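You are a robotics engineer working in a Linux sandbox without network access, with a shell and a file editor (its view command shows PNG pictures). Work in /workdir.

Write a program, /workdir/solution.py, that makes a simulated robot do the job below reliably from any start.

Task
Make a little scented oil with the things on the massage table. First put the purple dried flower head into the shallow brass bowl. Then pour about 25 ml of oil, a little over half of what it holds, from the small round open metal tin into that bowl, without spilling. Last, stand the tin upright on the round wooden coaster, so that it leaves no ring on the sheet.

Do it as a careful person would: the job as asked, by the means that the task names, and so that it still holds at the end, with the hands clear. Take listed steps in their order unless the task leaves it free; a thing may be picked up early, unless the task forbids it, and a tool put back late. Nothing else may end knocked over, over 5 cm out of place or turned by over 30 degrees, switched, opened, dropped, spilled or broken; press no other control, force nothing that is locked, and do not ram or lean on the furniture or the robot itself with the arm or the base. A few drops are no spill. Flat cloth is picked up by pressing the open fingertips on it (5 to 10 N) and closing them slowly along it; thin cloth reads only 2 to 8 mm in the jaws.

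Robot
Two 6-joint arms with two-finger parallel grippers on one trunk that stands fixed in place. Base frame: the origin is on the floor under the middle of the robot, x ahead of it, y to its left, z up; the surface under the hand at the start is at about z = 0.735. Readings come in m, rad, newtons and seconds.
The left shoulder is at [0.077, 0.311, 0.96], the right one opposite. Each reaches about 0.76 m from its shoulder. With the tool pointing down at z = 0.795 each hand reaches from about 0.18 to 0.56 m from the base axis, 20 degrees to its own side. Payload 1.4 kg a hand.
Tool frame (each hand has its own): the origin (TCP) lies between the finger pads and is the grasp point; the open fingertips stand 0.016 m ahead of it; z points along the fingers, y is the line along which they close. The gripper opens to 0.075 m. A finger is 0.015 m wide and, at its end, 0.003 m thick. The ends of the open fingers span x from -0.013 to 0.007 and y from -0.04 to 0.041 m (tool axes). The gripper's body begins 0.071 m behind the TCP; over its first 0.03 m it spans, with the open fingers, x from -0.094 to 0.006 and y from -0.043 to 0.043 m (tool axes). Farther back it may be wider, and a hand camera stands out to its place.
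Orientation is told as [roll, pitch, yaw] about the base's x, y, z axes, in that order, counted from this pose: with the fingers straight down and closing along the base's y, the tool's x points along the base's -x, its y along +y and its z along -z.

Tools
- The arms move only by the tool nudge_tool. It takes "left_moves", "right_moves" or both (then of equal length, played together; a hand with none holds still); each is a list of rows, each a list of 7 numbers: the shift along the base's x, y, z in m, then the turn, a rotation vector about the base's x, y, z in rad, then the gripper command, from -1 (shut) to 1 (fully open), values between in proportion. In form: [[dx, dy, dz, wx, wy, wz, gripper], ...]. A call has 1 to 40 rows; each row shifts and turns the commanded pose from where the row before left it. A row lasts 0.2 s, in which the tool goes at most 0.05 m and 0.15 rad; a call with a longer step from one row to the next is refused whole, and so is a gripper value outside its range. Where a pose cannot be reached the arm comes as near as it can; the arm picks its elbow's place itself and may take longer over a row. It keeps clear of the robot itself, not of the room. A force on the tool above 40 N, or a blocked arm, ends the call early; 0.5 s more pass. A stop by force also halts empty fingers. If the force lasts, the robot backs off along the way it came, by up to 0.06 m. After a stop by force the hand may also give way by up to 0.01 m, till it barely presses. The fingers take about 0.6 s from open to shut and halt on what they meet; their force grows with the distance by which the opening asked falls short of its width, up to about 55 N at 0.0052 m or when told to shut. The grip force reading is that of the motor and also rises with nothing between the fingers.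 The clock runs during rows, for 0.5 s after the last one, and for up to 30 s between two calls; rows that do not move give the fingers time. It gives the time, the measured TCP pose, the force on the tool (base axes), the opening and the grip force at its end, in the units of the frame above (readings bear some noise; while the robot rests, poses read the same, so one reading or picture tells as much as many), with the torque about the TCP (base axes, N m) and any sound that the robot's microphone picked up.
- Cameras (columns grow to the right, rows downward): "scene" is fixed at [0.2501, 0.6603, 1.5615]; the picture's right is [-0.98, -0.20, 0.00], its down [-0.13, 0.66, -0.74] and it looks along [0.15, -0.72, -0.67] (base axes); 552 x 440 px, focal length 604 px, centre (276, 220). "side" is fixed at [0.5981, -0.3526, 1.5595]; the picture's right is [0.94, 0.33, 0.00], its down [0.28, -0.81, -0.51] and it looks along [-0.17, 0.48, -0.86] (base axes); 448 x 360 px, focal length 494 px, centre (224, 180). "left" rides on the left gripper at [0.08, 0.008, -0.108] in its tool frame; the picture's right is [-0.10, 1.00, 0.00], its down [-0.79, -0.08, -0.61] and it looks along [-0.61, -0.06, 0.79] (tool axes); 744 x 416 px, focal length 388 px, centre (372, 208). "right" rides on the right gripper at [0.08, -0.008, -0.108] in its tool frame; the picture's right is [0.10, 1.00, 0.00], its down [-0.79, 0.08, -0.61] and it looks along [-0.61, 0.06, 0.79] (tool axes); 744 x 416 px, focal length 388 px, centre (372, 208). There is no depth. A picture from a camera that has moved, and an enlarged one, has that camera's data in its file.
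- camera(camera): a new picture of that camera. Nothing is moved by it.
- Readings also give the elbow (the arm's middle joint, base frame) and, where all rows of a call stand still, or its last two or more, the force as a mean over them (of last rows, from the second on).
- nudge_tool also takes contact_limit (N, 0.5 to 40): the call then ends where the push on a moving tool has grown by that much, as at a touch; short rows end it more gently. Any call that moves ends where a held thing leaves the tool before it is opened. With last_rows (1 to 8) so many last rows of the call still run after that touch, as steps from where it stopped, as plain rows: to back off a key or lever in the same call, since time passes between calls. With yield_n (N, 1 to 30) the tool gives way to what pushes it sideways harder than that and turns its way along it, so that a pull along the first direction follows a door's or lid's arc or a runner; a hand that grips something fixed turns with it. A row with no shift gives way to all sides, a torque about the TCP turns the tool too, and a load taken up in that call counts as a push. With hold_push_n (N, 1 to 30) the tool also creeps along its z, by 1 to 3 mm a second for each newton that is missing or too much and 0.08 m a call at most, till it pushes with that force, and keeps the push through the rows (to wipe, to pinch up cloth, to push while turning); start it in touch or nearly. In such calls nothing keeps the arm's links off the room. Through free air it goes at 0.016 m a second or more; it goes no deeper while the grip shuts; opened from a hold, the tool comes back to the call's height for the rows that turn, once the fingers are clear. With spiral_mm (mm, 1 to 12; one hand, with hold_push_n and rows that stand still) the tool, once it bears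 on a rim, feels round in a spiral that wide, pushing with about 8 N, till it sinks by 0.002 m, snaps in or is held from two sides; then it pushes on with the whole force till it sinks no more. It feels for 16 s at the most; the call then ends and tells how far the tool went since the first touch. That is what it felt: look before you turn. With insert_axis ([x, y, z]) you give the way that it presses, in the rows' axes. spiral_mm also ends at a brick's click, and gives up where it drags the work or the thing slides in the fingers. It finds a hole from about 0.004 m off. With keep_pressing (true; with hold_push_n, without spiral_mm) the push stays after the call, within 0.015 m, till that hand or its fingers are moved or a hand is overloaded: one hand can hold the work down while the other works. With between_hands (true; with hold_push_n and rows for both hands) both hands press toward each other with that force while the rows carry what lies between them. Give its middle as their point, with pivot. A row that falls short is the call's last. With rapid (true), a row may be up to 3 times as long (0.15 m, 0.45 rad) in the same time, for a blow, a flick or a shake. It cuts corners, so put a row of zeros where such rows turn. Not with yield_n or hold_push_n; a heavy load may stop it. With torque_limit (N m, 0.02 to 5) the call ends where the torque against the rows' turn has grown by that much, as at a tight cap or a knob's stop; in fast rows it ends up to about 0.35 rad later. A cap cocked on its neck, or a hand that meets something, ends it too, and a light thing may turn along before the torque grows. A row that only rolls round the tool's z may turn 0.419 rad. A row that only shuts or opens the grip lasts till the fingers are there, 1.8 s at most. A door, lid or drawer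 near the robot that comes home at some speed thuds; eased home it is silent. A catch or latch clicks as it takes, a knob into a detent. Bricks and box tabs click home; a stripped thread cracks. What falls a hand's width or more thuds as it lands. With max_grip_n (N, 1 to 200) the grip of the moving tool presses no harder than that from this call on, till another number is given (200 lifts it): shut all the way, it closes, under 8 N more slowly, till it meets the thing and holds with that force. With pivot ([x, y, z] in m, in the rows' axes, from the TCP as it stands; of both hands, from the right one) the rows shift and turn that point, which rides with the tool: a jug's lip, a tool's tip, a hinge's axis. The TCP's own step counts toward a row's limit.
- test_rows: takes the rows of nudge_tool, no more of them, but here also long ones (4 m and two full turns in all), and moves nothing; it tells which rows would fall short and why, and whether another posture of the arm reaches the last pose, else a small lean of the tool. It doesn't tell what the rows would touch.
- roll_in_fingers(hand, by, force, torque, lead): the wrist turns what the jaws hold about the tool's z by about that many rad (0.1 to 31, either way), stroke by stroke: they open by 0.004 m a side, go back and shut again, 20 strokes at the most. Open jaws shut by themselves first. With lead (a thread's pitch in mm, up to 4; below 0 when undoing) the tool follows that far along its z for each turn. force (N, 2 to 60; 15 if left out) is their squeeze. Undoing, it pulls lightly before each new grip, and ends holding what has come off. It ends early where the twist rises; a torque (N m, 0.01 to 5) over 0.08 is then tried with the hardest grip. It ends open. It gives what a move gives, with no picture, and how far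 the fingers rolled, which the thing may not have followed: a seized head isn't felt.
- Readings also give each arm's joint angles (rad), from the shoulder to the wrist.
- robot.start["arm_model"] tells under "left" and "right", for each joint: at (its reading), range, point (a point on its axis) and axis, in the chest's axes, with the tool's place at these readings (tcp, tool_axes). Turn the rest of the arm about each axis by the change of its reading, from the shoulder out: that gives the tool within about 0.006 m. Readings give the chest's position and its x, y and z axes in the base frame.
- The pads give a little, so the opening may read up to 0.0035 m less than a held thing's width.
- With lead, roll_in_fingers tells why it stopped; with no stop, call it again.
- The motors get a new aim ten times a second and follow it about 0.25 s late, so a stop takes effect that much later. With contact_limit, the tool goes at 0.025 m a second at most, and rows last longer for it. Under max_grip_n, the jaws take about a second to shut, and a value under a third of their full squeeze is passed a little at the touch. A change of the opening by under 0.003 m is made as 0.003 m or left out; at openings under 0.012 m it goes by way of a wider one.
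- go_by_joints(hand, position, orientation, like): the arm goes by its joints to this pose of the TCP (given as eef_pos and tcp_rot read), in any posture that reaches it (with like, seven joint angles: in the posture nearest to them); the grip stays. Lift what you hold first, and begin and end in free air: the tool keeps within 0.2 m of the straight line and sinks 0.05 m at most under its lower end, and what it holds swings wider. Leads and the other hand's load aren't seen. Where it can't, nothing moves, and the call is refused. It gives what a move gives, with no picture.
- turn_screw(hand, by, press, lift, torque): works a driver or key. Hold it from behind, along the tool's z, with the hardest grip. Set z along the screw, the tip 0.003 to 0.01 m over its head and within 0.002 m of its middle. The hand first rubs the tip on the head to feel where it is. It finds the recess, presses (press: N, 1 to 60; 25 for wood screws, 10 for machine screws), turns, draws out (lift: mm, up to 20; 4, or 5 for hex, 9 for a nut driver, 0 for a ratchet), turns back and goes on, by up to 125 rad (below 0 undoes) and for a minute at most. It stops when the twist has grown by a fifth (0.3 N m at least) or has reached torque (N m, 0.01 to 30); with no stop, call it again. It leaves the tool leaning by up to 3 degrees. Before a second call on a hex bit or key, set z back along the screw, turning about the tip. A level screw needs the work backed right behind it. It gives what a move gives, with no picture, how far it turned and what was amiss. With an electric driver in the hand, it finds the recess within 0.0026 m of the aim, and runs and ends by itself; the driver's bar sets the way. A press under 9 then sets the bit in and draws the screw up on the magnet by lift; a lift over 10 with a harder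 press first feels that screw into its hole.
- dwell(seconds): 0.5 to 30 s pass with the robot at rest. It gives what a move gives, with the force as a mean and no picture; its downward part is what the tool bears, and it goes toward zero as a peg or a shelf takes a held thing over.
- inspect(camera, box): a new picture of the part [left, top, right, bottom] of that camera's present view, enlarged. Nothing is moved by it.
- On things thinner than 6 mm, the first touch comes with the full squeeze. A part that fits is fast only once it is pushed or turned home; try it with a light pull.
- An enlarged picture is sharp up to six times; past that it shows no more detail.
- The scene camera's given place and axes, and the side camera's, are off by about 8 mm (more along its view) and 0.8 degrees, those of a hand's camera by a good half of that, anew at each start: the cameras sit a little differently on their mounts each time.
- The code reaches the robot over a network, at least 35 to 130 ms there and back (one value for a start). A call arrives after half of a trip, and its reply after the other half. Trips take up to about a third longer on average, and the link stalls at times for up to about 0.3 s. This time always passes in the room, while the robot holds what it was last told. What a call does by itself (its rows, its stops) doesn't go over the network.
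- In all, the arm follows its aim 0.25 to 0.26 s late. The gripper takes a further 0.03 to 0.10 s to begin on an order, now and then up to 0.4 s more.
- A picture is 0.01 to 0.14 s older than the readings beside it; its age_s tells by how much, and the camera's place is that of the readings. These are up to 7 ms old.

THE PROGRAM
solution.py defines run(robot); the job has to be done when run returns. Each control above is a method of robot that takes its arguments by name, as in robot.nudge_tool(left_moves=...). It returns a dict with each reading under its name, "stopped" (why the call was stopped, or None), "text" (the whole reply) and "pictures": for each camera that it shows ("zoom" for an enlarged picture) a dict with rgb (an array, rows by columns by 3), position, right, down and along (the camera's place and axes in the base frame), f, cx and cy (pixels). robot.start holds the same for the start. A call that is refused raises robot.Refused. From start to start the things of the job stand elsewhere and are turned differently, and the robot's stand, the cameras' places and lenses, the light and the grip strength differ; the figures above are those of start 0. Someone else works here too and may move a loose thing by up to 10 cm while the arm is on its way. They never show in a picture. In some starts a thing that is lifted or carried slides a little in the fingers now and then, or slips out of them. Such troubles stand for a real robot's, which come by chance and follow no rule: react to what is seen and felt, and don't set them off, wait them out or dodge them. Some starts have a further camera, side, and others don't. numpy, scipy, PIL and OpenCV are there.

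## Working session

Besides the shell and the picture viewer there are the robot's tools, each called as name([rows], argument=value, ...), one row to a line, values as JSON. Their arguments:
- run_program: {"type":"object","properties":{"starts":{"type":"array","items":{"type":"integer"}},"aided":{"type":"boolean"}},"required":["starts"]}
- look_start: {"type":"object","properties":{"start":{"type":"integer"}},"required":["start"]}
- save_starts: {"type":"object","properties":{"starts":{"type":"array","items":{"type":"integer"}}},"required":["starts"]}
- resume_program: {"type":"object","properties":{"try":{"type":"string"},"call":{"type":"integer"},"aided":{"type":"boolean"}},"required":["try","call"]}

Start 0 reads:
time: 0.0
left_eef_pos: [0.2623, 0.4591, 0.9965]
left_tcp_rot: [0.014, 0.002, 0.007]
left_contact_force: [0.7, -1.0, 1.0]
left_moment: [0.05, 0.0, 0.02]
left_grip_width: 0.0749
left_grip_force: 0.0
left_joint angles: [-0.567, 0.077, 0.0, 1.681, 1.379, 1.583, -0.562]
left_elbow: [0.094, 0.3221, 1.223]
right_eef_pos: [0.2454, -0.1179, 1.033]
right_tcp_rot: [0.005, 0.002, 0.004]
right_contact_force: [-0.1, -0.6, -0.1]
right_moment: [-0.01, -0.02, 0.0]
right_grip_width: 0.0749
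right_grip_force: 0.0
right_joint angles: [0.668, 0.096, 0.0, 1.513, 1.529, 1.566, 0.665]
right_elbow: [0.0961, -0.2719, 1.223]
chest position: [0.0001, -0.0001, 0.9599]
chest axes: [[1.0, 0.0, 0.0], [0.0, 1.0, 0.0], [0.0, 0.0, 1.0]]
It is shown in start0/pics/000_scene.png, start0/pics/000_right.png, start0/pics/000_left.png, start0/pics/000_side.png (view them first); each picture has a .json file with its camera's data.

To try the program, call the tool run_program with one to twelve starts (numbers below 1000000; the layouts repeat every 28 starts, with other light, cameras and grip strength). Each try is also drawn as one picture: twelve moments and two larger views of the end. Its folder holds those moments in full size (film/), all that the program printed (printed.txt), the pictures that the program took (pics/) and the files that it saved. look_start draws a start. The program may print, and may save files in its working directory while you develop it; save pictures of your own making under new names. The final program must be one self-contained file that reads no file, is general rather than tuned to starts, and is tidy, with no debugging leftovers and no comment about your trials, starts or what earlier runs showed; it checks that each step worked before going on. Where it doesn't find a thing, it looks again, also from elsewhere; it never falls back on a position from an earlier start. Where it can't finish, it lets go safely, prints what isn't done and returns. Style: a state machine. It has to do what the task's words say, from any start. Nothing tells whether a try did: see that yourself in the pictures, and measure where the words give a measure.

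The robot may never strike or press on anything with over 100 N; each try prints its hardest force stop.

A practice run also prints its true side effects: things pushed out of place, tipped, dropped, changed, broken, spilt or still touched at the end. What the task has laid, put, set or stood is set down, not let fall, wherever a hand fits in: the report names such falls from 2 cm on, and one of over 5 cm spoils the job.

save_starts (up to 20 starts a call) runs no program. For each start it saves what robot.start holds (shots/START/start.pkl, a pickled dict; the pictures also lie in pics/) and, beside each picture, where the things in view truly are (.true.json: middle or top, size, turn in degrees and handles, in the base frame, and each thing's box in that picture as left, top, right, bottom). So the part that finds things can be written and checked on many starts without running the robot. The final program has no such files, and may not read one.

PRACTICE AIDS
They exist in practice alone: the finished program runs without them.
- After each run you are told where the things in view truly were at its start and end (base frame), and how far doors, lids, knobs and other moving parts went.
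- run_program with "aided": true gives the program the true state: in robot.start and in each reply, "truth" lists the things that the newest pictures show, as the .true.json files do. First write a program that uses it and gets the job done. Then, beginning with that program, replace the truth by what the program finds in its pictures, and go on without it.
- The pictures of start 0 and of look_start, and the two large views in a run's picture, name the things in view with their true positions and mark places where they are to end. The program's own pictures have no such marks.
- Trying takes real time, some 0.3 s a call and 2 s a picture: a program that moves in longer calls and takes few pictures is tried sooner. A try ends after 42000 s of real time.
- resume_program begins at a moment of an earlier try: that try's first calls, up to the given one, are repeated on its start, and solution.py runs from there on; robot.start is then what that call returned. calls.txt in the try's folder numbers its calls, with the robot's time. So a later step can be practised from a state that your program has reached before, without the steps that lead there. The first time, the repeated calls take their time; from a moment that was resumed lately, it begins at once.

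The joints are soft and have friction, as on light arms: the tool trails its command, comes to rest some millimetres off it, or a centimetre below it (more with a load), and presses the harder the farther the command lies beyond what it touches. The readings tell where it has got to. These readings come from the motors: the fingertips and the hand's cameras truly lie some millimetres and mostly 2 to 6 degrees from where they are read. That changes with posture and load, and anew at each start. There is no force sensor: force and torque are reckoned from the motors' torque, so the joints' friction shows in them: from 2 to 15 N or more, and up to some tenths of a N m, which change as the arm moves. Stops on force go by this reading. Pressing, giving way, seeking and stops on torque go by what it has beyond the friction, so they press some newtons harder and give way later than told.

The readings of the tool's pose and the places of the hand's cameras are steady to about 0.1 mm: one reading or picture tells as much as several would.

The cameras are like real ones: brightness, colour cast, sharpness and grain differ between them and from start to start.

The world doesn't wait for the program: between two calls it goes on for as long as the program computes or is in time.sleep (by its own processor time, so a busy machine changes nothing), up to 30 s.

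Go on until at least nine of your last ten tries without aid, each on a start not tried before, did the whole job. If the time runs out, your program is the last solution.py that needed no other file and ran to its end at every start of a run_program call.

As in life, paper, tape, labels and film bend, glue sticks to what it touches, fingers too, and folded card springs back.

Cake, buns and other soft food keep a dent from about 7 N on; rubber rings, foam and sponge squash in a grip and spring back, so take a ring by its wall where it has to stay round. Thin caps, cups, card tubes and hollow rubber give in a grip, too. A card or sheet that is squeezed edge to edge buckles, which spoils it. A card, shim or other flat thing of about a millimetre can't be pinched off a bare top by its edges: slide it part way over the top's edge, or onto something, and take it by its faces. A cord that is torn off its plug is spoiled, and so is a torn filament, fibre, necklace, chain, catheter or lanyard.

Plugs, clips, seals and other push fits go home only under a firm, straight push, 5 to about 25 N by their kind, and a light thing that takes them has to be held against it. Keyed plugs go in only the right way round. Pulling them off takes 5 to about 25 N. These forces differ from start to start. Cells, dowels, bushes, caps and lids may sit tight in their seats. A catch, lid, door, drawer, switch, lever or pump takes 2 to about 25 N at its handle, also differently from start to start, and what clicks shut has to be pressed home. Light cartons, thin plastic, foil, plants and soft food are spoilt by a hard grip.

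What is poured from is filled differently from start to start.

```bash
cd /workdir && ls -laR . | head -50 && for f in start0/pics/*.json; do echo $f; cat $f; echo; done; nproc; python3 -V; pip list 2>/dev/null
```

```text
.:
total 16
drwxr-xr-x  4 agent agent 4096 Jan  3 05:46 .
drwxr-xr-x 22 root  root  4096 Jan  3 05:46 ..
drwxr-xr-x  2 agent agent 4096 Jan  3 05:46 pics
drwxr-xr-x  3 agent agent 4096 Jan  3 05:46 start0

./pics:
total 8
drwxr-xr-x 2 agent agent 4096 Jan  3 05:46 .
drwxr-xr-x 4 agent agent 4096 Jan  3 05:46 ..

./start0:
total 12
drwxr-xr-x 3 agent agent 4096 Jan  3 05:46 .
drwxr-xr-x 4 agent agent 4096 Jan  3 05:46 ..
drwxr-xr-x 2 agent agent 4096 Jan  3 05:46 pics

./start0/pics:
total 1280
drwxr-xr-x 2 agent agent   4096 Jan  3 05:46 .
drwxr-xr-x 3 agent agent   4096 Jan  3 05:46 ..
-rw-r--r-- 1 agent agent    199 Jan  1  1970 000_left.json
-rw-r--r-- 1 agent agent 397518 Jan  1  1970 000_left.png
-rw-r--r-- 1 agent agent    197 Jan  1  1970 000_right.json
-rw-r--r-- 1 agent agent 353899 Jan  1  1970 000_right.png
-rw-r--r-- 1 agent agent    196 Jan  1  1970 000_scene.json
-rw-r--r-- 1 agent agent 311051 Jan  1  1970 000_scene.png
-rw-r--r-- 1 agent agent    198 Jan  1  1970 000_side.json
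-rw-r--r-- 1 agent agent 216129 Jan  1  1970 000_side.png
start0/pics/000_left.json
{"position": [0.1832, 0.4652, 1.1043], "right": [0.0911, 0.9958, 0.0137], "down": [0.7882, -0.0805, 0.6102], "along": [0.6086, -0.0448, -0.7922], "f": 387.8, "cx": 372.0, "cy": 208.0, "age_s": 0.028}
start0/pics/000_right.json
{"position": [0.1651, -0.1266, 1.1414], "right": [-0.1005, 0.9949, 0.0055], "down": [0.7867, 0.0762, 0.6126], "along": [0.6091, 0.066, -0.7903], "f": 387.8, "cx": 372.0, "cy": 208.0, "age_s": 0.04}
start0/pics/000_scene.json
{"position": [0.2501, 0.6603, 1.5615], "right": [-0.9804, -0.1969, 0.0], "down": [-0.1326, 0.66, -0.7395], "along": [0.1456, -0.725, -0.6732], "f": 604.4, "cx": 276.0, "cy": 220.0, "age_s": 0.107}
start0/pics/000_side.json
{"position": [0.5981, -0.3526, 1.5595], "right": [0.9442, 0.3293, 0.0], "down": [0.2841, -0.8146, -0.5056], "along": [-0.1665, 0.4774, -0.8628], "f": 494.5, "cx": 224.0, "cy": 180.0, "age_s": 0.065}
2
Python 3.13.15
```

View /workdir/start0/pics/000_scene.png

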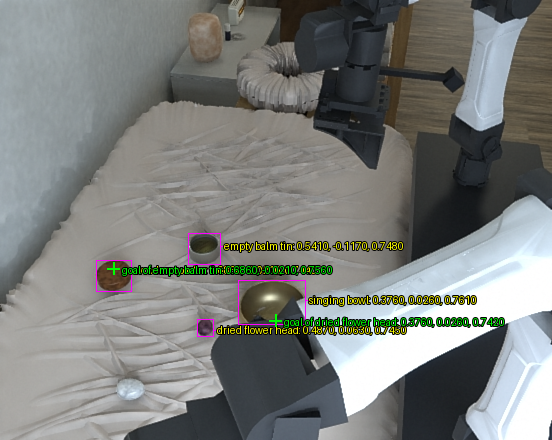

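View /workdir/start0/pics/000_right.png

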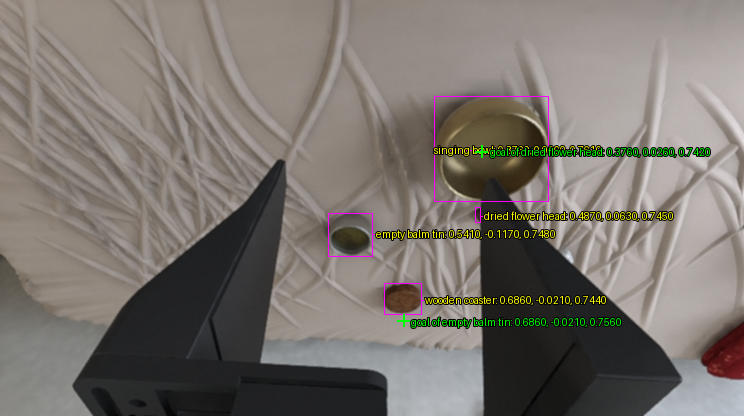

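View /workdir/start0/pics/000_left.png

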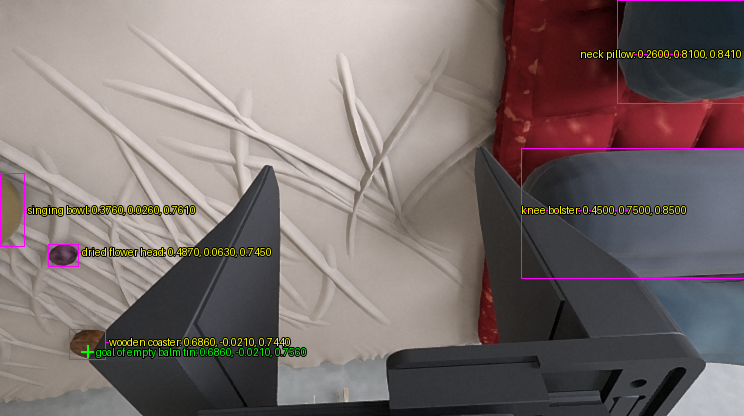

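View /workdir/start0/pics/000_side.png

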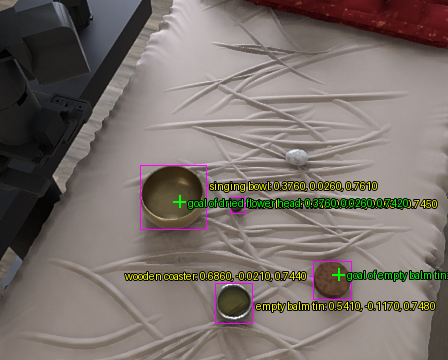

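save_starts(starts=[0,1,2,3,4,5,6,7,8,9,10,11,12,13,14,15,16,17])

```text
shots/0: start.pkl, pics/000_scene.true.json, pics/000_right.true.json, pics/000_left.true.json, pics/000_side.true.json
shots/1: start.pkl, pics/000_scene.true.json, pics/000_right.true.json, pics/000_left.true.json, pics/000_side.true.json
shots/2: start.pkl, pics/000_scene.true.json, pics/000_right.true.json, pics/000_left.true.json, pics/000_side.true.json
shots/3: start.pkl, pics/000_scene.true.json, pics/000_right.true.json, pics/000_left.true.json, pics/000_side.true.json
shots/4: start.pkl, pics/000_scene.true.json, pics/000_right.true.json, pics/000_left.true.json, pics/000_side.true.json
shots/5: start.pkl, pics/000_scene.true.json, pics/000_right.true.json, pics/000_left.true.json, pics/000_side.true.json
shots/6: start.pkl, pics/000_scene.true.json, pics/000_right.true.json, pics/000_left.true.json, pics/000_side.true.json
shots/7: start.pkl, pics/000_scene.true.json, pics/000_right.true.json, pics/000_left.true.json, pics/000_side.true.json
shots/8: start.pkl, pics/000_scene.true.json, pics/000_right.true.json, pics/000_left.true.json, pics/000_side.true.json
shots/9: start.pkl, pics/000_scene.true.json, pics/000_right.true.json, pics/000_left.true.json, pics/000_side.true.json
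shots/10: start.pkl, pics/000_scene.true.json, pics/000_right.true.json, pics/000_left.true.json, pics/000_side.true.json
shots/11: start.pkl, pics/000_scene.true.json, pics/000_right.true.json, pics/000_left.true.json, pics/000_side.true.json
shots/12: start.pkl, pics/000_scene.true.json, pics/000_right.true.json, pics/000_left.true.json, pics/000_side.true.json
shots/13: start.pkl, pics/000_scene.true.json, pics/000_right.true.json, pics/000_left.true.json, pics/000_side.true.json
shots/14: start.pkl, pics/000_scene.true.json, pics/000_right.true.json, pics/000_left.true.json, pics/000_side.true.json
shots/15: start.pkl, pics/000_scene.true.json, pics/000_right.true.json, pics/000_left.true.json, pics/000_side.true.json
shots/16: start.pkl, pics/000_scene.true.json, pics/000_right.true.json, pics/000_left.true.json, pics/000_side.true.json
shots/17: start.pkl, pics/000_scene.true.json, pics/000_right.true.json, pics/000_left.true.json, pics/000_side.true.json
```

```bash
cd /workdir && ls -R shots/0; for f in shots/0/pics/*.true.json; do echo $f; cat $f; echo; done; python3 -c "
import pickle,pprint
d=pickle.load(open('shots/0/start.pkl','rb'))
for k,v in d.items():
    if k=='pictures':
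        for c,p in v.items(): print(c,{a:(b if a!='rgb' else b.shape) for a,b in p.items()})
    else: print(k, v)
"; python3 -c "import numpy,scipy,cv2,PIL;print(numpy.__version__,scipy.__version__,cv2.__version__,PIL.__version__)"; python3 -c "import matplotlib"; python3 -c "import sklearn"; free -g; which gcc
```

```text
shots/0:
pics
start.pkl

shots/0/pics:
000_left.json
000_left.png
000_left.true.json
000_right.json
000_right.png
000_right.true.json
000_scene.json
000_scene.png
000_scene.true.json
000_side.json
000_side.png
000_side.true.json
shots/0/pics/000_left.true.json
{"time_s": 0.0, "things": [{"name": "dried flower head", "centre": [0.487, 0.063, 0.745], "size": [0.026, 0.024, 0.02], "yaw": 71.0, "tilt": 0, "foot_top_z": [0.735, 0.755], "box": [48, 244, 78, 266]}, {"name": "singing bowl", "centre": [0.376, 0.026, 0.761], "size": [0.12, 0.12, 0.052], "yaw": -120.0, "tilt": 0, "foot_top_z": [0.735, 0.787], "box": [0, 173, 24, 246]}, {"name": "empty balm tin", "centre": [0.541, -0.117, 0.748], "size": [0.06, 0.06, 0.026], "yaw": -114.0, "tilt": 0, "foot_top_z": [0.735, 0.761]}, {"name": "wooden coaster", "centre": [0.686, -0.021, 0.744], "size": [0.062, 0.062, 0.018], "yaw": 79.0, "tilt": 0, "foot_top_z": [0.735, 0.753], "box": [69, 329, 105, 359]}, {"name": "knee bolster", "centre": [0.45, 0.75, 0.85], "corners": [[0.431, 0.898, 0.857], [0.391, 0.613, 0.857], [0.469, 0.602, 0.857], [0.509, 0.887, 0.857]], "top_z": 0.903, "box": [521, 148, 744, 278]}, {"name": "neck pillow", "centre": [0.26, 0.81, 0.841], "corners": [[0.298, 0.959, 0.82], [0.197, 0.95, 0.82], [0.222, 0.661, 0.82], [0.323, 0.67, 0.82]], "top_z": 0.908, "box": [617, 0, 744, 103]}]}
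shots/0/pics/000_right.true.json
{"time_s": 0.0, "things": [{"name": "dried flower head", "centre": [0.487, 0.063, 0.745], "size": [0.026, 0.024, 0.02], "yaw": 71.0, "tilt": 0, "foot_top_z": [0.735, 0.755], "box": [475, 207, 480, 222]}, {"name": "singing bowl", "centre": [0.376, 0.026, 0.761], "size": [0.12, 0.12, 0.052], "yaw": -120.0, "tilt": 0, "foot_top_z": [0.735, 0.787], "box": [434, 96, 548, 201]}, {"name": "empty balm tin", "centre": [0.541, -0.117, 0.748], "size": [0.06, 0.06, 0.026], "yaw": -114.0, "tilt": 0, "foot_top_z": [0.735, 0.761], "box": [328, 213, 372, 256]}, {"name": "wooden coaster", "centre": [0.686, -0.021, 0.744], "size": [0.062, 0.062, 0.018], "yaw": 79.0, "tilt": 0, "foot_top_z": [0.735, 0.753], "box": [384, 283, 421, 314]}, {"name": "knee bolster", "centre": [0.45, 0.75, 0.85], "corners": [[0.431, 0.898, 0.857], [0.391, 0.613, 0.857], [0.469, 0.602, 0.857], [0.509, 0.887, 0.857]], "top_z": 0.903}, {"name": "neck pillow", "centre": [0.26, 0.81, 0.841], "corners": [[0.298, 0.959, 0.82], [0.197, 0.95, 0.82], [0.222, 0.661, 0.82], [0.323, 0.67, 0.82]], "top_z": 0.908}]}
shots/0/pics/000_scene.true.json
{"time_s": 0.0, "things": [{"name": "dried flower head", "centre": [0.487, 0.063, 0.745], "size": [0.026, 0.024, 0.02], "yaw": 71.0, "tilt": 0, "foot_top_z": [0.735, 0.755], "box": [197, 319, 213, 336]}, {"name": "singing bowl", "centre": [0.376, 0.026, 0.761], "size": [0.12, 0.12, 0.052], "yaw": -120.0, "tilt": 0, "foot_top_z": [0.735, 0.787], "box": [238, 280, 305, 324]}, {"name": "empty balm tin", "centre": [0.541, -0.117, 0.748], "size": [0.06, 0.06, 0.026], "yaw": -114.0, "tilt": 0, "foot_top_z": [0.735, 0.761], "box": [188, 233, 220, 264]}, {"name": "wooden coaster", "centre": [0.686, -0.021, 0.744], "size": [0.062, 0.062, 0.018], "yaw": 79.0,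 "tilt": 0, "foot_top_z": [0.735, 0.753], "box": [96, 260, 131, 291]}, {"name": "knee bolster", "centre": [0.45, 0.75, 0.85], "corners": [[0.431, 0.898, 0.857], [0.391, 0.613, 0.857], [0.469, 0.602, 0.857], [0.509, 0.887, 0.857]], "top_z": 0.903}, {"name": "neck pillow", "centre": [0.26, 0.81, 0.841], "corners": [[0.298, 0.959, 0.82], [0.197, 0.95, 0.82], [0.222, 0.661, 0.82], [0.323, 0.67, 0.82]], "top_z": 0.908}]}
shots/0/pics/000_side.true.json
{"time_s": 0.0, "things": [{"name": "dried flower head", "centre": [0.487, 0.063, 0.745], "size": [0.026, 0.024, 0.02], "yaw": 71.0, "tilt": 0, "foot_top_z": [0.735, 0.755], "box": [230, 197, 244, 213]}, {"name": "singing bowl", "centre": [0.376, 0.026, 0.761], "size": [0.12, 0.12, 0.052], "yaw": -120.0, "tilt": 0, "foot_top_z": [0.735, 0.787], "box": [140, 165, 206, 229]}, {"name": "empty balm tin", "centre": [0.541, -0.117, 0.748], "size": [0.06, 0.06, 0.026], "yaw": -114.0, "tilt": 0, "foot_top_z": [0.735, 0.761], "box": [215, 283, 252, 323]}, {"name": "wooden coaster", "centre": [0.686, -0.021, 0.744], "size": [0.062, 0.062, 0.018], "yaw": 79.0, "tilt": 0, "foot_top_z": [0.735, 0.753], "box": [313, 261, 351, 299]}, {"name": "knee bolster", "centre": [0.45, 0.75, 0.85], "corners": [[0.431, 0.898, 0.857], [0.391, 0.613, 0.857], [0.469, 0.602, 0.857], [0.509, 0.887, 0.857]], "top_z": 0.903}, {"name": "neck pillow", "centre": [0.26, 0.81, 0.841], "corners": [[0.298, 0.959, 0.82], [0.197, 0.95, 0.82], [0.222, 0.661, 0.82], [0.323, 0.67, 0.82]], "top_z": 0.908}]}
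stopped None
text time: 0.0
left_eef_pos: [0.2623, 0.4591, 0.9965]
left_tcp_rot: [0.014, 0.002, 0.007]
left_contact_force: [0.7, -1.0, 1.0]
left_moment: [0.05, 0.0, 0.02]
left_grip_width: 0.0749
left_grip_force: 0.0
left_joint angles: [-0.567, 0.077, 0.0, 1.681, 1.379, 1.583, -0.562]
left_elbow: [0.094, 0.3221, 1.223]
right_eef_pos: [0.2454, -0.1179, 1.033]
right_tcp_rot: [0.005, 0.002, 0.004]
right_contact_force: [-0.1, -0.6, -0.1]
right_moment: [-0.01, -0.02, 0.0]
right_grip_width: 0.0749
right_grip_force: 0.0
right_joint angles: [0.668, 0.096, 0.0, 1.513, 1.529, 1.566, 0.665]
right_elbow: [0.0961, -0.2719, 1.223]
chest position: [0.0001, -0.0001, 0.9599]
chest axes: [[1.0, 0.0, 0.0], [0.0, 1.0, 0.0], [0.0, 0.0, 1.0]]
time 0.0
left_eef_pos [0.2623, 0.4591, 0.9965]
left_tcp_rot [0.014, 0.002, 0.007]
left_contact_force [0.7, -1.0, 1.0]
left_moment [0.05, 0.0, 0.02]
left_grip_width 0.0749
left_grip_force 0.0
left_joint angles [-0.567, 0.077, 0.0, 1.681, 1.379, 1.583, -0.562]
left_elbow [0.094, 0.3221, 1.223]
right_eef_pos [0.2454, -0.1179, 1.033]
right_tcp_rot [0.005, 0.002, 0.004]
right_contact_force [-0.1, -0.6, -0.1]
right_moment [-0.01, -0.02, 0.0]
right_grip_width 0.0749
right_grip_force 0.0
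right_joint angles [0.668, 0.096, 0.0, 1.513, 1.529, 1.566, 0.665]
right_elbow [0.0961, -0.2719, 1.223]
chest position [0.0001, -0.0001, 0.9599]
chest axes [[1.0, 0.0, 0.0], [0.0, 1.0, 0.0], [0.0, 0.0, 1.0]]
scene {'position': array([0.2501, 0.6603, 1.5615]), 'right': array([-0.9804, -0.1969,  0.    ]), 'down': array([-0.1326,  0.66  , -0.7395]), 'along': array([ 0.1456, -0.725 , -0.6732]), 'f': 604.4, 'cx': 276.0, 'cy': 220.0, 'age_s': 0.107, 'rgb': (440, 552, 3)}
right {'position': array([ 0.1651, -0.1266,  1.1414]), 'right': array([-0.1005,  0.9949,  0.0055]), 'down': array([0.7867, 0.0762, 0.6126]), 'along': array([ 0.6091,  0.066 , -0.7903]), 'f': 387.8, 'cx': 372.0, 'cy': 208.0, 'age_s': 0.04, 'rgb': (416, 744, 3)}
left {'position': array([0.1832, 0.4652, 1.1043]), 'right': array([0.0911, 0.9958, 0.0137]), 'down': array([ 0.7882, -0.0805,  0.6102]), 'along': array([ 0.6086, -0.0448, -0.7922]), 'f': 387.8, 'cx': 372.0, 'cy': 208.0, 'age_s': 0.028, 'rgb': (416, 744, 3)}
side {'position': array([ 0.5981, -0.3526,  1.5595]), 'right': array([0.9442, 0.3293, 0.    ]), 'down': array([ 0.2841, -0.8146, -0.5056]), 'along': array([-0.1665,  0.4774, -0.8628]), 'f': 494.5, 'cx': 224.0, 'cy': 180.0, 'age_s': 0.065, 'rgb': (360, 448, 3)}
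arm_model {'left': {'at': [-0.56776, 0.07714, 0.0, 1.68058, 1.37881, 1.58319, -0.56112], 'range': [[-2.58309, 3.01942], [-1.53589, 2.05949], [0.0, 0.0], [0.03491, 3.05433], [-1.53589, 1.53589], [0.03491, 3.10669], [-2.05949, 2.05949]], 'point': [[0.06, 0.3, -0.0409], [0.0769, 0.3107, 0.0], [0.0769, 0.3107, 0.0], [0.094, 0.3217, 0.2632], [0.3064, 0.4571, 0.2767], [0.34, 0.4786, 0.2029], [0.3066, 0.4578, 0.1674]], 'axis': [[0.0, 0.0, -1.0], [-0.5377, 0.8431, 0.0], [0.0, 0.0, 0.0], [-0.5377, 0.8431, 0.0], [-0.5377, 0.8431, 0.0], [0.8431, 0.5377, 0.0051], [0.0023, -0.0132, 0.9999]], 'slides': [False, False, False, False, False, False, False], 'tcp': [0.2623, 0.4592, 0.0365], 'tool_axes': [[-1.0, -0.0066, 0.0023], [-0.0066, 0.9999, 0.0133], [-0.0023, 0.0132, -0.9999]]}, 'right': {'at': [0.66898, 0.09617, 0.0, 1.5139, 1.52943, 1.56626, 0.66567], 'range': [[-2.58309, 3.01942], [-1.53589, 2.05949], [0.0, 0.0], [0.03491, 3.05433], [-1.53589, 1.53589], [0.03491, 3.10669], [-2.05949, 2.05949]], 'point': [[0.06, -0.3, -0.0409], [0.0757, -0.2876, 0.0], [0.0757, -0.2876, 0.0], [0.0956, -0.2719, 0.2628], [0.2895, -0.1186, 0.3131], [0.3206, -0.094, 0.2392], [0.2895, -0.1183, 0.2038]], 'axis': [[0.0, 0.0, 1.0], [-0.6201, 0.7845, 0.0], [0.0, 0.0, 0.0], [-0.6201, 0.7845, 0.0], [-0.6201, 0.7845, 0.0], [-0.7845, -0.6201, -0.0021], [-0.0012, 0.0049, -1.0]], 'slides': [False, False, False, False, False, False, False], 'tcp': [0.2454, -0.1178, 0.0729], 'tool_axes': [[-1.0, -0.0033, 0.0012], [-0.0033, 1.0, 0.0049], [-0.0012, 0.0049, -1.0]]}}
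2.3.5 1.16.1 4.12.0 12.3.0
               total        used        free      shared  buff/cache   available
Mem:               3           0           3           0           0           3
Swap:              0           0           0Traceback (most recent call last):
  File "<string>", line 1, in <module>
    import matplotlib
ModuleNotFoundError: No module named 'matplotlib'
Traceback (most recent call last):
  File "<string>", line 1, in <module>
    import sklearn
ModuleNotFoundError: No module named 'sklearn'
which: no gcc in (/usr/local/sbin:/usr/local/bin:/usr/sbin:/usr/bin:/sbin:/bin)
```

```bash
cd /workdir && cat > summ.py <<'E'
import pickle,json,glob,sys,os
import numpy as np
from PIL import Image
ss=sorted(int(s) for s in os.listdir('shots'))
for s in ss:
    d=pickle.load(open(f'shots/{s}/start.pkl','rb'))
    t=json.load(open(f'shots/{s}/pics/000_scene.true.json'))
    print('==',s,'L',d['left_eef_pos'],d['left_tcp_rot'],'R',d['right_eef_pos'],d['right_tcp_rot'],'chest',d['chest position'],list(d['pictures']))
    for c in ('scene','side'):
        if c in d['pictures']:
            p=d['pictures'][c];print('    ',c,p['position'],p['along'],p['f'],p['rgb'].shape, d['pictures']['left']['f'])
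    for th in t['things']:
        print('   ',th['name'],th['centre'],th.get('size'),th.get('yaw'),th.get('tilt'),th.get('foot_top_z'))
E
python3 summ.py; cat > mont.py <<'E'
import sys
from PIL import Image,ImageDraw
def mont(files,out,cols=3,scale=1.0,labels=None):
    ims=[Image.open(f).convert('RGB') if isinstance(f,str) else f for f in files]
    w=int(max(i.width for i in ims)*scale);h=int(max(i.height for i in ims)*scale)
    rows=(len(ims)+cols-1)//cols
    M=Image.new('RGB',(w*cols,h*rows))
    for k,i in enumerate(ims):
        i=i.resize((int(i.width*scale),int(i.height*scale)),Image.LANCZOS)
        ImageDraw.Draw(i).text((3,3),labels[k] if labels else (files[k][-40:] if isinstance(files[k],str) else str(k)),fill=(0,255,0))
        M.paste(i,((k%cols)*w,(k//cols)*h))
    M.save(out)
if __name__=='__main__':
    mont(sys.argv[4:],sys.argv[1],int(sys.argv[2]),float(sys.argv[3]))
E
python3 mont.py m1.png 3 1 shots/{1,2,3,4,5,6,7,8,9}/pics/000_scene.png
```

```text
== 0 L [0.2623, 0.4591, 0.9965] [0.014, 0.002, 0.007] R [0.2454, -0.1179, 1.033] [0.005, 0.002, 0.004] chest [0.0001, -0.0001, 0.9599] ['scene', 'right', 'left', 'side']
     scene [0.2501 0.6603 1.5615] [ 0.1456 -0.725  -0.6732] 604.4 (440, 552, 3) 387.8
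     side [ 0.5981 -0.3526  1.5595] [-0.1665  0.4774 -0.8628] 494.5 (360, 448, 3) 387.8
    dried flower head [0.487, 0.063, 0.745] [0.026, 0.024, 0.02] 71.0 0 [0.735, 0.755]
    singing bowl [0.376, 0.026, 0.761] [0.12, 0.12, 0.052] -120.0 0 [0.735, 0.787]
    empty balm tin [0.541, -0.117, 0.748] [0.06, 0.06, 0.026] -114.0 0 [0.735, 0.761]
    wooden coaster [0.686, -0.021, 0.744] [0.062, 0.062, 0.018] 79.0 0 [0.735, 0.753]
    knee bolster [0.45, 0.75, 0.85] None None None None
    neck pillow [0.26, 0.81, 0.841] None None None None
== 1 L [0.3057, 0.3001, 1.0201] [0.007, -0.003, -0.007] R [0.2483, -0.3046, 1.0204] [0.007, -0.003, 0.01] chest [0.0001, 0.0001, 0.96] ['scene', 'right', 'left', 'side']
     scene [0.5886 0.8357 1.7318] [-0.091  -0.7924 -0.6031] 604.4 (440, 552, 3) 387.8
     side [ 0.6918 -1.0523  1.7307] [-0.1873  0.6722 -0.7163] 494.5 (360, 448, 3) 387.8
    dried flower head [0.421, -0.067, 0.745] [0.026, 0.024, 0.02] -43.0 0 [0.735, 0.755]
    singing bowl [0.479, -0.342, 0.761] [0.12, 0.12, 0.052] 108.0 0 [0.735, 0.787]
    empty balm tin [0.524, -0.496, 0.748] [0.06, 0.06, 0.026] 119.0 0 [0.735, 0.761]
    wooden coaster [0.658, -0.33, 0.744] [0.062, 0.062, 0.018] 112.0 0 [0.735, 0.753]
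== 2 L [0.2949, 0.4131, 0.9971] [0.01, 0.0, 0.004] R [0.2832, -0.1783, 0.9981] [-0.004, -0.005, 0.002] chest [0.0001, -0.0, 0.96] ['scene', 'right', 'left', 'side']
     scene [0.8578 0.6504 1.4096] [-0.4543 -0.7256 -0.5168] 604.4 (440, 552, 3) 387.8
     side [ 0.9145 -0.2832  1.6381] [-0.5364  0.1812 -0.8243] 459.8 (360, 448, 3) 387.8
    dried flower head [0.48, 0.075, 0.745] [0.026, 0.024, 0.02] 37.0 0 [0.735, 0.755]
    singing bowl [0.486, -0.123, 0.761] [0.12, 0.12, 0.052] 25.0 0 [0.735, 0.787]
    empty balm tin [0.584, -0.345, 0.748] [0.06, 0.06, 0.026] -30.0 0 [0.735, 0.761]
    wooden coaster [0.624, -0.1, 0.744] [0.062, 0.062, 0.018] -56.0 0 [0.735, 0.753]
    neck pillow [0.36, 0.81, 0.841] None None None None
    knee bolster [0.55, 0.75, 0.85] None None None None
== 3 L [0.2657, 0.4588, 0.9975] [0.011, 0.007, 0.002] R [0.2936, -0.158, 0.9987] [0.007, -0.002, 0.002] chest [-0.0001, -0.0001, 0.9601] ['scene', 'right', 'left', 'side']
     scene [ 0.82   -0.4143  1.5882] [-0.4702  0.381  -0.7961] 482.8 (440, 552, 3) 387.8
     side [0.7887 0.5758 1.589 ] [-0.3704 -0.5781 -0.7271] 489.4 (360, 448, 3) 387.8
    dried flower head [0.462, 0.238, 0.745] [0.026, 0.024, 0.02] 156.0 0 [0.735, 0.755]
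    singing bowl [0.477, 0.069, 0.761] [0.12, 0.12, 0.052] -66.0 0 [0.735, 0.787]
    empty balm tin [0.484, -0.28, 0.748] [0.06, 0.06, 0.026] -96.0 0 [0.735, 0.761]
    wooden coaster [0.695, -0.154, 0.744] [0.062, 0.062, 0.018] -115.0 0 [0.735, 0.753]
    knee bolster [0.45, 0.75, 0.85] None None None None
    neck pillow [0.26, 0.81, 0.841] None None None None
== 4 L [0.3108, 0.1239, 0.9985] [0.001, -0.007, 0.0] R [0.3044, -0.1353, 0.9982] [0.009, -0.002, 0.002] chest [-0.0, 0.0001, 0.9601] ['scene', 'right', 'left', 'side']
     scene [0.7858 0.3643 1.4535] [-0.5797 -0.4294 -0.6925] 532.4 (440, 552, 3) 387.8
     side [ 0.84   -0.2954  1.4533] [-0.6153  0.3408 -0.7108] 404.8 (360, 448, 3) 387.8
    dried flower head [0.359, 0.226, 0.745] [0.026, 0.024, 0.02] 51.0 0 [0.735, 0.755]
    singing bowl [0.383, -0.017, 0.761] [0.12, 0.12, 0.052] 162.0 0 [0.735, 0.787]
    empty balm tin [0.356, -0.191, 0.748] [0.06, 0.06, 0.026] -146.0 0 [0.735, 0.761]
    wooden coaster [0.489, -0.225, 0.744] [0.062, 0.062, 0.018] 61.0 0 [0.735, 0.753]
    howlite stone [0.479, 0.15, 0.746] [0.04, 0.03, 0.022] 0.0 0 [0.735, 0.757]
== 5 L [0.2804, 0.4372, 0.9949] [0.012, 0.001, 0.004] R [0.2928, -0.1586, 0.9979] [0.005, 0.002, 0.0] chest [0.0001, -0.0001, 0.96] ['scene', 'right', 'left', 'side']
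     scene [0.774  0.6551 1.4402] [-0.3975 -0.7205 -0.5682] 604.4 (440, 552, 3) 387.8
     side [ 0.5512 -0.8364  1.6473] [-0.1668  0.6991 -0.6953] 494.5 (360, 448, 3) 387.8
    dried flower head [0.479, 0.097, 0.745] [0.026, 0.024, 0.02] 175.0 0 [0.735, 0.755]
    singing bowl [0.367, -0.016, 0.761] [0.12, 0.12, 0.052] -15.0 0 [0.735, 0.787]
    empty balm tin [0.384, -0.183, 0.748] [0.06, 0.06, 0.026] -121.0 0 [0.735, 0.761]
    wooden coaster [0.612, -0.153, 0.744] [0.062, 0.062, 0.018] -61.0 0 [0.735, 0.753]
    neck pillow [0.31, 0.76, 0.841] None None None None
    knee bolster [0.5, 0.7, 0.85] None None None None
    howlite stone [0.487, 0.15, 0.746] [0.04, 0.03, 0.022] 0.0 0 [0.735, 0.757]
== 6 L [0.253, 0.4754, 0.9979] [0.014, 0.003, 0.002] R [0.3094, -0.1267, 0.9988] [0.005, -0.009, 0.003] chest [-0.0, -0.0, 0.9601] ['scene', 'right', 'left', 'side']
     scene [ 1.0335 -0.0748  1.3536] [-0.7768  0.2047 -0.5956] 564.4 (440, 552, 3) 387.8
     side [ 0.4447 -0.6105  1.3538] [-0.0716  0.8123 -0.5788] 454.5 (360, 448, 3) 387.8
    dried flower head [0.622, 0.15, 0.745] [0.026, 0.024, 0.02] -24.0 0 [0.735, 0.755]
    singing bowl [0.525, 0.082, 0.761] [0.12, 0.12, 0.052] 73.0 0 [0.735, 0.787]
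    empty balm tin [0.426, -0.016, 0.748] [0.06, 0.06, 0.026] -8.0 0 [0.735, 0.761]
    wooden coaster [0.489, -0.149, 0.744] [0.062, 0.062, 0.018] 75.0 0 [0.735, 0.753]
== 7 L [0.3086, 0.3749, 0.9969] [0.009, 0.011, 0.002] R [0.3004, -0.2957, 0.9982] [0.005, -0.009, -0.002] chest [0.0001, -0.0002, 0.96] ['scene', 'right', 'left', 'side']
     scene [0.1543 0.447  1.6733] [ 0.1576 -0.4841 -0.8607] 471.0 (440, 552, 3) 387.8
     side [0.752  0.3366 1.674 ] [-0.3686 -0.4819 -0.7949] 494.5 (360, 448, 3) 387.8
    dried flower head [0.496, -0.009, 0.745] [0.026, 0.024, 0.02] -41.0 0 [0.735, 0.755]
    singing bowl [0.368, -0.132, 0.761] [0.12, 0.12, 0.052] -141.0 0 [0.735, 0.787]
    empty balm tin [0.507, -0.441, 0.748] [0.06, 0.06, 0.026] -128.0 0 [0.735, 0.761]
    wooden coaster [0.567, -0.236, 0.744] [0.062, 0.062, 0.018] 72.0 0 [0.735, 0.753]
    knee bolster [0.5, 0.7, 0.85] None None None None
    neck pillow [0.31, 0.76, 0.841] None None None None
    howlite stone [0.54, 0.091, 0.746] [0.04, 0.03, 0.022] 0.0 0 [0.735, 0.757]
== 8 L [0.2726, 0.0257, 0.9989] [-0.002, -0.009, -0.003] R [0.3047, -0.2498, 0.9983] [0.007, -0.002, 0.0] chest [-0.0, -0.0002, 0.96] ['scene', 'right', 'left', 'side']
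     scene [ 0.6375 -0.6932  1.3345] [-0.3959  0.7251 -0.5635] 604.4 (440, 552, 3) 387.8
     side [0.8191 0.5258 1.3352] [-0.538  -0.6854 -0.4907] 494.5 (360, 448, 3) 387.8
    dried flower head [0.263, 0.173, 0.745] [0.026, 0.024, 0.02] -64.0 0 [0.735, 0.755]
    singing bowl [0.429, -0.128, 0.761] [0.12, 0.12, 0.052] -161.0 0 [0.735, 0.787]
    empty balm tin [0.271, -0.237, 0.748] [0.06, 0.06, 0.026] 28.0 0 [0.735, 0.761]
    wooden coaster [0.583, -0.163, 0.744] [0.062, 0.062, 0.018] 111.0 0 [0.735, 0.753]
    howlite stone [0.379, 0.15, 0.746] [0.04, 0.03, 0.022] 0.0 0 [0.735, 0.757]
== 9 L [0.2713, 0.0175, 0.9997] [-0.012, 0.002, -0.004] R [0.3005, -0.2565, 1.0265] [-0.004, 0.0, -0.003] chest [-0.0002, 0.0, 0.96] ['scene', 'right', 'left', 'side']
     scene [-0.051  -0.6922  1.3604] [ 0.5173  0.6543 -0.5516] 496.0 (440, 552, 3) 387.8
     side [0.7022 0.6453 1.3607] [-0.3554 -0.7786 -0.5172] 393.5 (360, 448, 3) 387.8
    dried flower head [0.394, 0.147, 0.745] [0.026, 0.024, 0.02] 150.0 0 [0.735, 0.755]
    singing bowl [0.39, -0.13, 0.761] [0.12, 0.12, 0.052] -52.0 0 [0.735, 0.787]
    empty balm tin [0.467, -0.39, 0.748] [0.06, 0.06, 0.026] 13.0 0 [0.735, 0.761]
    wooden coaster [0.721, -0.312, 0.744] [0.062, 0.062, 0.018] -134.0 0 [0.735, 0.753]
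    howlite stone [0.54, 0.083, 0.746] [0.04, 0.03, 0.022] 0.0 0 [0.735, 0.757]
== 10 L [0.2567, 0.0935, 0.9981] [0.002, -0.003, -0.004] R [0.3034, -0.1363, 0.9983] [0.007, 0.0, 0.002] chest [-0.0001, -0.0001, 0.96] ['scene', 'right', 'left', 'side']
     scene [ 0.8216 -0.0436  1.6031] [-0.5221  0.089  -0.8482] 492.9 (440, 552, 3) 387.8
     side [0.0796 1.0004 1.5965] [ 0.1441 -0.7945 -0.5899] 494.5 (360, 448, 3) 387.8
    dried flower head [0.303, 0.274, 0.745] [0.026, 0.024, 0.02] -115.0 0 [0.735, 0.755]
    singing bowl [0.412, -0.022, 0.761] [0.12, 0.12, 0.052] -3.0 0 [0.735, 0.787]
    empty balm tin [0.255, -0.186, 0.748] [0.06, 0.06, 0.026] 179.0 0 [0.735, 0.761]
    wooden coaster [0.578, -0.178, 0.744] [0.062, 0.062, 0.018] 117.0 0 [0.735, 0.753]
    howlite stone [0.469, 0.2, 0.746] [0.04, 0.03, 0.022] 0.0 0 [0.735, 0.757]
== 11 L [0.2974, 0.4057, 0.995] [0.011, 0.005, 0.005] R [0.3103, -0.243, 1.0288] [0.007, -0.002, 0.001] chest [0.0001, 0.0, 0.96] ['scene', 'right', 'left', 'side']
     scene [0.764  0.9379 1.5972] [-0.3865 -0.7542 -0.5308] 604.4 (440, 552, 3) 387.8
     side [ 0.7216 -0.4773  1.4553] [-0.5517  0.4643 -0.6929] 460.6 (360, 448, 3) 387.8
    dried flower head [0.296, 0.093, 0.745] [0.026, 0.024, 0.02] 135.0 0 [0.735, 0.755]
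    singing bowl [0.323, -0.093, 0.761] [0.12, 0.12, 0.052] 89.0 0 [0.735, 0.787]
    empty balm tin [0.243, -0.27, 0.748] [0.06, 0.06, 0.026] 38.0 0 [0.735, 0.761]
    wooden coaster [0.537, -0.095, 0.744] [0.062, 0.062, 0.018] -59.0 0 [0.735, 0.753]
    knee bolster [0.45, 0.7, 0.85] None None None None
    howlite stone [0.368, 0.15, 0.746] [0.04, 0.03, 0.022] 0.0 0 [0.735, 0.757]
    neck pillow [0.26, 0.76, 0.841] None None None None
== 12 L [0.3106, 0.2414, 0.9978] [0.007, -0.004, -0.013] R [0.2673, -0.0607, 0.9991] [0.002, -0.01, 0.002] chest [-0.0, -0.0, 0.9599] ['scene', 'right', 'left', 'side']
     scene [ 0.4411 -0.5637  1.4139] [-0.0381  0.7752 -0.6306] 574.0 (440, 552, 3) 387.8
     side [0.5707 0.7113 1.4516] [-0.1877 -0.7134 -0.6751] 494.5 (360, 448, 3) 387.8
    dried flower head [0.332, 0.306, 0.745] [0.026, 0.024, 0.02] -114.0 0 [0.735, 0.755]
    singing bowl [0.388, 0.124, 0.761] [0.12, 0.12, 0.052] 129.0 0 [0.735, 0.787]
    empty balm tin [0.484, -0.073, 0.748] [0.06, 0.06, 0.026] 9.0 0 [0.735, 0.761]
    wooden coaster [0.64, -0.079, 0.744] [0.062, 0.062, 0.018] -82.0 0 [0.735, 0.753]
    howlite stone [0.54, 0.346, 0.746] [0.04, 0.03, 0.022] 0.0 0 [0.735, 0.757]
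== 13 L [0.3049, 0.3025, 0.9981] [0.007, 0.002, 0.0] R [0.2849, -0.3082, 0.9978] [0.007, -0.002, 0.01] chest [0.0001, 0.0, 0.9599] ['scene', 'right', 'left', 'side']
     scene [ 0.7552 -0.5866  1.6381] [-0.4285  0.3672 -0.8256] 408.7 (440, 552, 3) 387.8
     side [0.8456 0.1985 1.6761] [-0.5056 -0.3703 -0.7793] 370.5 (360, 448, 3) 387.8
    dried flower head [0.388, 0.112, 0.745] [0.026, 0.024, 0.02] 143.0 0 [0.735, 0.755]
    singing bowl [0.484, -0.172, 0.761] [0.12, 0.12, 0.052] 57.0 0 [0.735, 0.787]
    empty balm tin [0.341, -0.495, 0.748] [0.06, 0.06, 0.026] -108.0 0 [0.735, 0.761]
    wooden coaster [0.67, -0.42, 0.744] [0.062, 0.062, 0.018] -25.0 0 [0.735, 0.753]
== 14 L [0.2706, 0.03, 0.9998] [-0.005, -0.002, -0.006] R [0.2936, -0.2644, 0.9981] [0.009, -0.009, -0.002] chest [-0.0, 0.0001, 0.9599] ['scene', 'right', 'left', 'side']
     scene [0.3841 0.5756 1.4409] [-0.0163 -0.7575 -0.6526] 508.2 (440, 552, 3) 387.8
     side [ 0.8094 -0.4546  1.5812] [-0.4677  0.3513 -0.8111] 369.2 (360, 448, 3) 387.8
    dried flower head [0.458, 0.162, 0.745] [0.026, 0.024, 0.02] 35.0 0 [0.735, 0.755]
    singing bowl [0.368, -0.163, 0.761] [0.12, 0.12, 0.052] -168.0 0 [0.735, 0.787]
    empty balm tin [0.397, -0.398, 0.748] [0.06, 0.06, 0.026] -170.0 0 [0.735, 0.761]
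    wooden coaster [0.663, -0.289, 0.744] [0.062, 0.062, 0.018] 2.0 0 [0.735, 0.753]
    howlite stone [0.49, 0.093, 0.746] [0.04, 0.03, 0.022] 0.0 0 [0.735, 0.757]
== 15 L [0.2059, 0.5144, 0.9985] [0.012, 0.002, 0.004] R [0.268, -0.0529, 0.998] [-0.003, -0.004, 0.005] chest [-0.0, -0.0001, 0.9598] ['scene', 'right', 'left', 'side']
     scene [ 0.527  -0.4334  1.5436] [-0.2202  0.6059 -0.7645] 515.0 (440, 552, 3) 387.8
     side [0.5065 0.7555 1.5439] [-0.1378 -0.6548 -0.7431] 408.1 (360, 448, 3) 387.8
    dried flower head [0.449, 0.418, 0.745] [0.026, 0.024, 0.02] 17.0 0 [0.735, 0.755]
    singing bowl [0.392, 0.129, 0.761] [0.12, 0.12, 0.052] -179.0 0 [0.735, 0.787]
    empty balm tin [0.429, -0.122, 0.748] [0.06, 0.06, 0.026] 126.0 0 [0.735, 0.761]
    wooden coaster [0.602, 0.124, 0.744] [0.062, 0.062, 0.018] -137.0 0 [0.735, 0.753]
    neck pillow [0.26, 0.86, 0.841] None None None None
    knee bolster [0.45, 0.8, 0.85] None None None None
    howlite stone [0.49, 0.331, 0.746] [0.04, 0.03, 0.022] 0.0 0 [0.735, 0.757]
== 16 L [0.2722, 0.0251, 0.9988] [0.0, -0.007, -0.005] R [0.3265, -0.2204, 0.9981] [0.007, 0.002, 0.002] chest [0.0001, 0.0001, 0.96] ['scene', 'right', 'left', 'side']
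     scene [ 0.1275 -0.6388  1.4525] [ 0.1298  0.6656 -0.7349] 587.2 (440, 552, 3) 387.8
     side [0.7139 0.2404 1.4524] [-0.5855 -0.3179 -0.7458] 487.8 (360, 448, 3) 387.8
    dried flower head [0.265, 0.088, 0.745] [0.026, 0.024, 0.02] -80.0 0 [0.735, 0.755]
    singing bowl [0.372, -0.01, 0.761] [0.12, 0.12, 0.052] -66.0 0 [0.735, 0.787]
    empty balm tin [0.276, -0.283, 0.748] [0.06, 0.06, 0.026] -16.0 0 [0.735, 0.761]
    wooden coaster [0.379, -0.256, 0.744] [0.062, 0.062, 0.018] 99.0 0 [0.735, 0.753]
    howlite stone [0.344, 0.15, 0.746] [0.04, 0.03, 0.022] 0.0 0 [0.735, 0.757]
== 17 L [0.3094, 0.3729, 0.9946] [0.005, 0.012, 0.0] R [0.3006, -0.2571, 0.998] [-0.003, -0.005, -0.002] chest [-0.0003, 0.0, 0.9602] ['scene', 'right', 'left', 'side']
     scene [0.6361 0.6035 1.5279] [-0.2155 -0.7624 -0.6101] 604.4 (440, 552, 3) 387.8
     side [ 0.8421 -0.6403  1.49  ] [-0.4691  0.5407 -0.6983] 472.2 (360, 448, 3) 387.8
    dried flower head [0.444, -0.021, 0.745] [0.026, 0.024, 0.02] -20.0 0 [0.735, 0.755]
    singing bowl [0.561, -0.256, 0.761] [0.12, 0.12, 0.052] -87.0 0 [0.735, 0.787]
    empty balm tin [0.482, -0.423, 0.748] [0.06, 0.06, 0.026] 1.0 0 [0.735, 0.761]
    wooden coaster [0.708, -0.198, 0.744] [0.062, 0.062, 0.018] -161.0 0 [0.735, 0.753]
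```

View /workdir/m1.png

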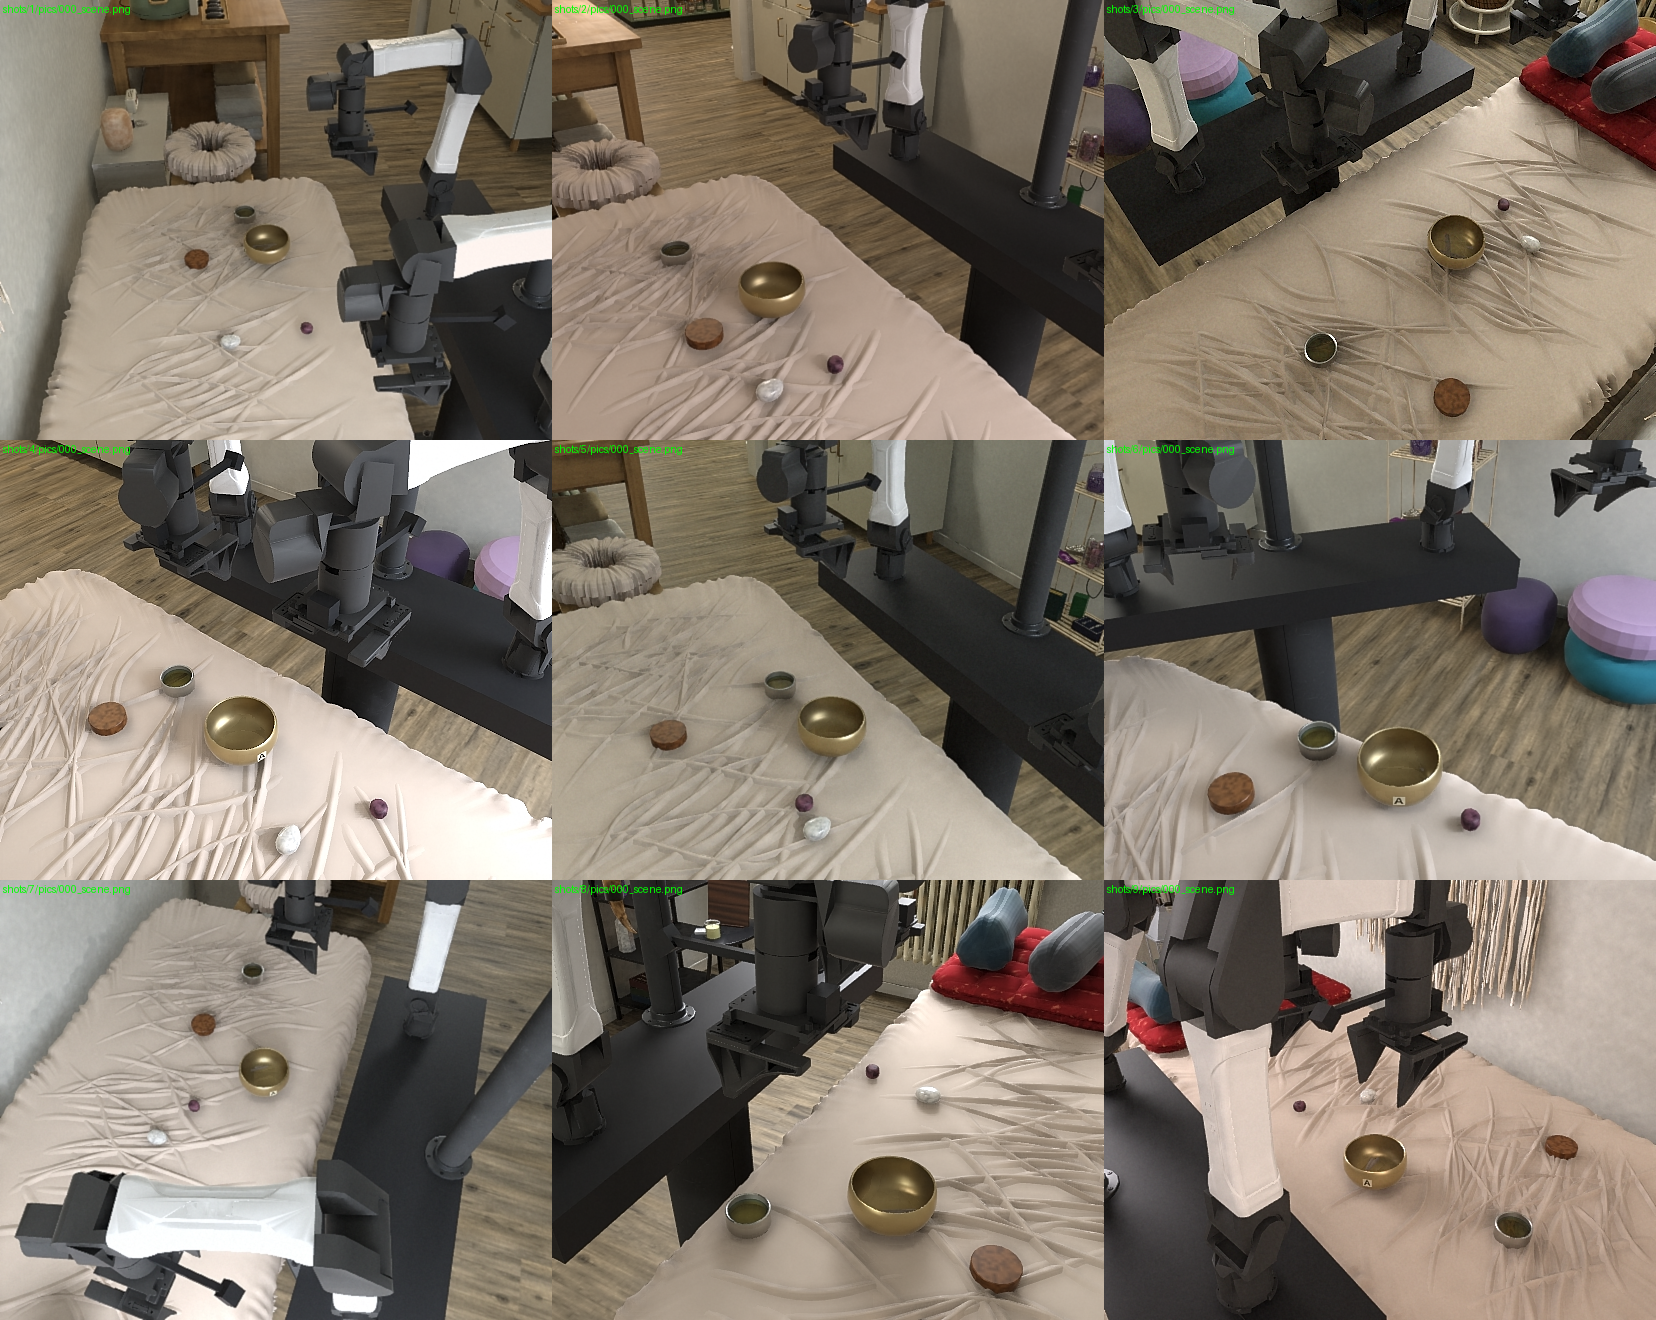

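```bash
cd /workdir && python3 mont.py m1.png 2 1 shots/{1,4,6,8,10,11}/pics/000_right.png; cat > crop.py <<'E'
import json,os
from PIL import Image
from mont import mont
ims=[];lab=[]
for s in range(18):
    for c in ('right',):
        t=json.load(open(f'shots/{s}/pics/000_{c}.true.json'))
        for th in t['things']:
            if 'tin' in th['name'] and 'box' in th:
                b=th['box'];cx=(b[0]+b[2])//2;cy=(b[1]+b[3])//2
                ims.append(Image.open(f'shots/{s}/pics/000_{c}.png').crop((cx-45,cy-45,cx+45,cy+45)).resize((315,315),Image.BICUBIC));lab.append(f'{s}{c}')
mont(ims,'m2.png',5,1,lab)
E
python3 crop.py
```

```text
(no output)
```

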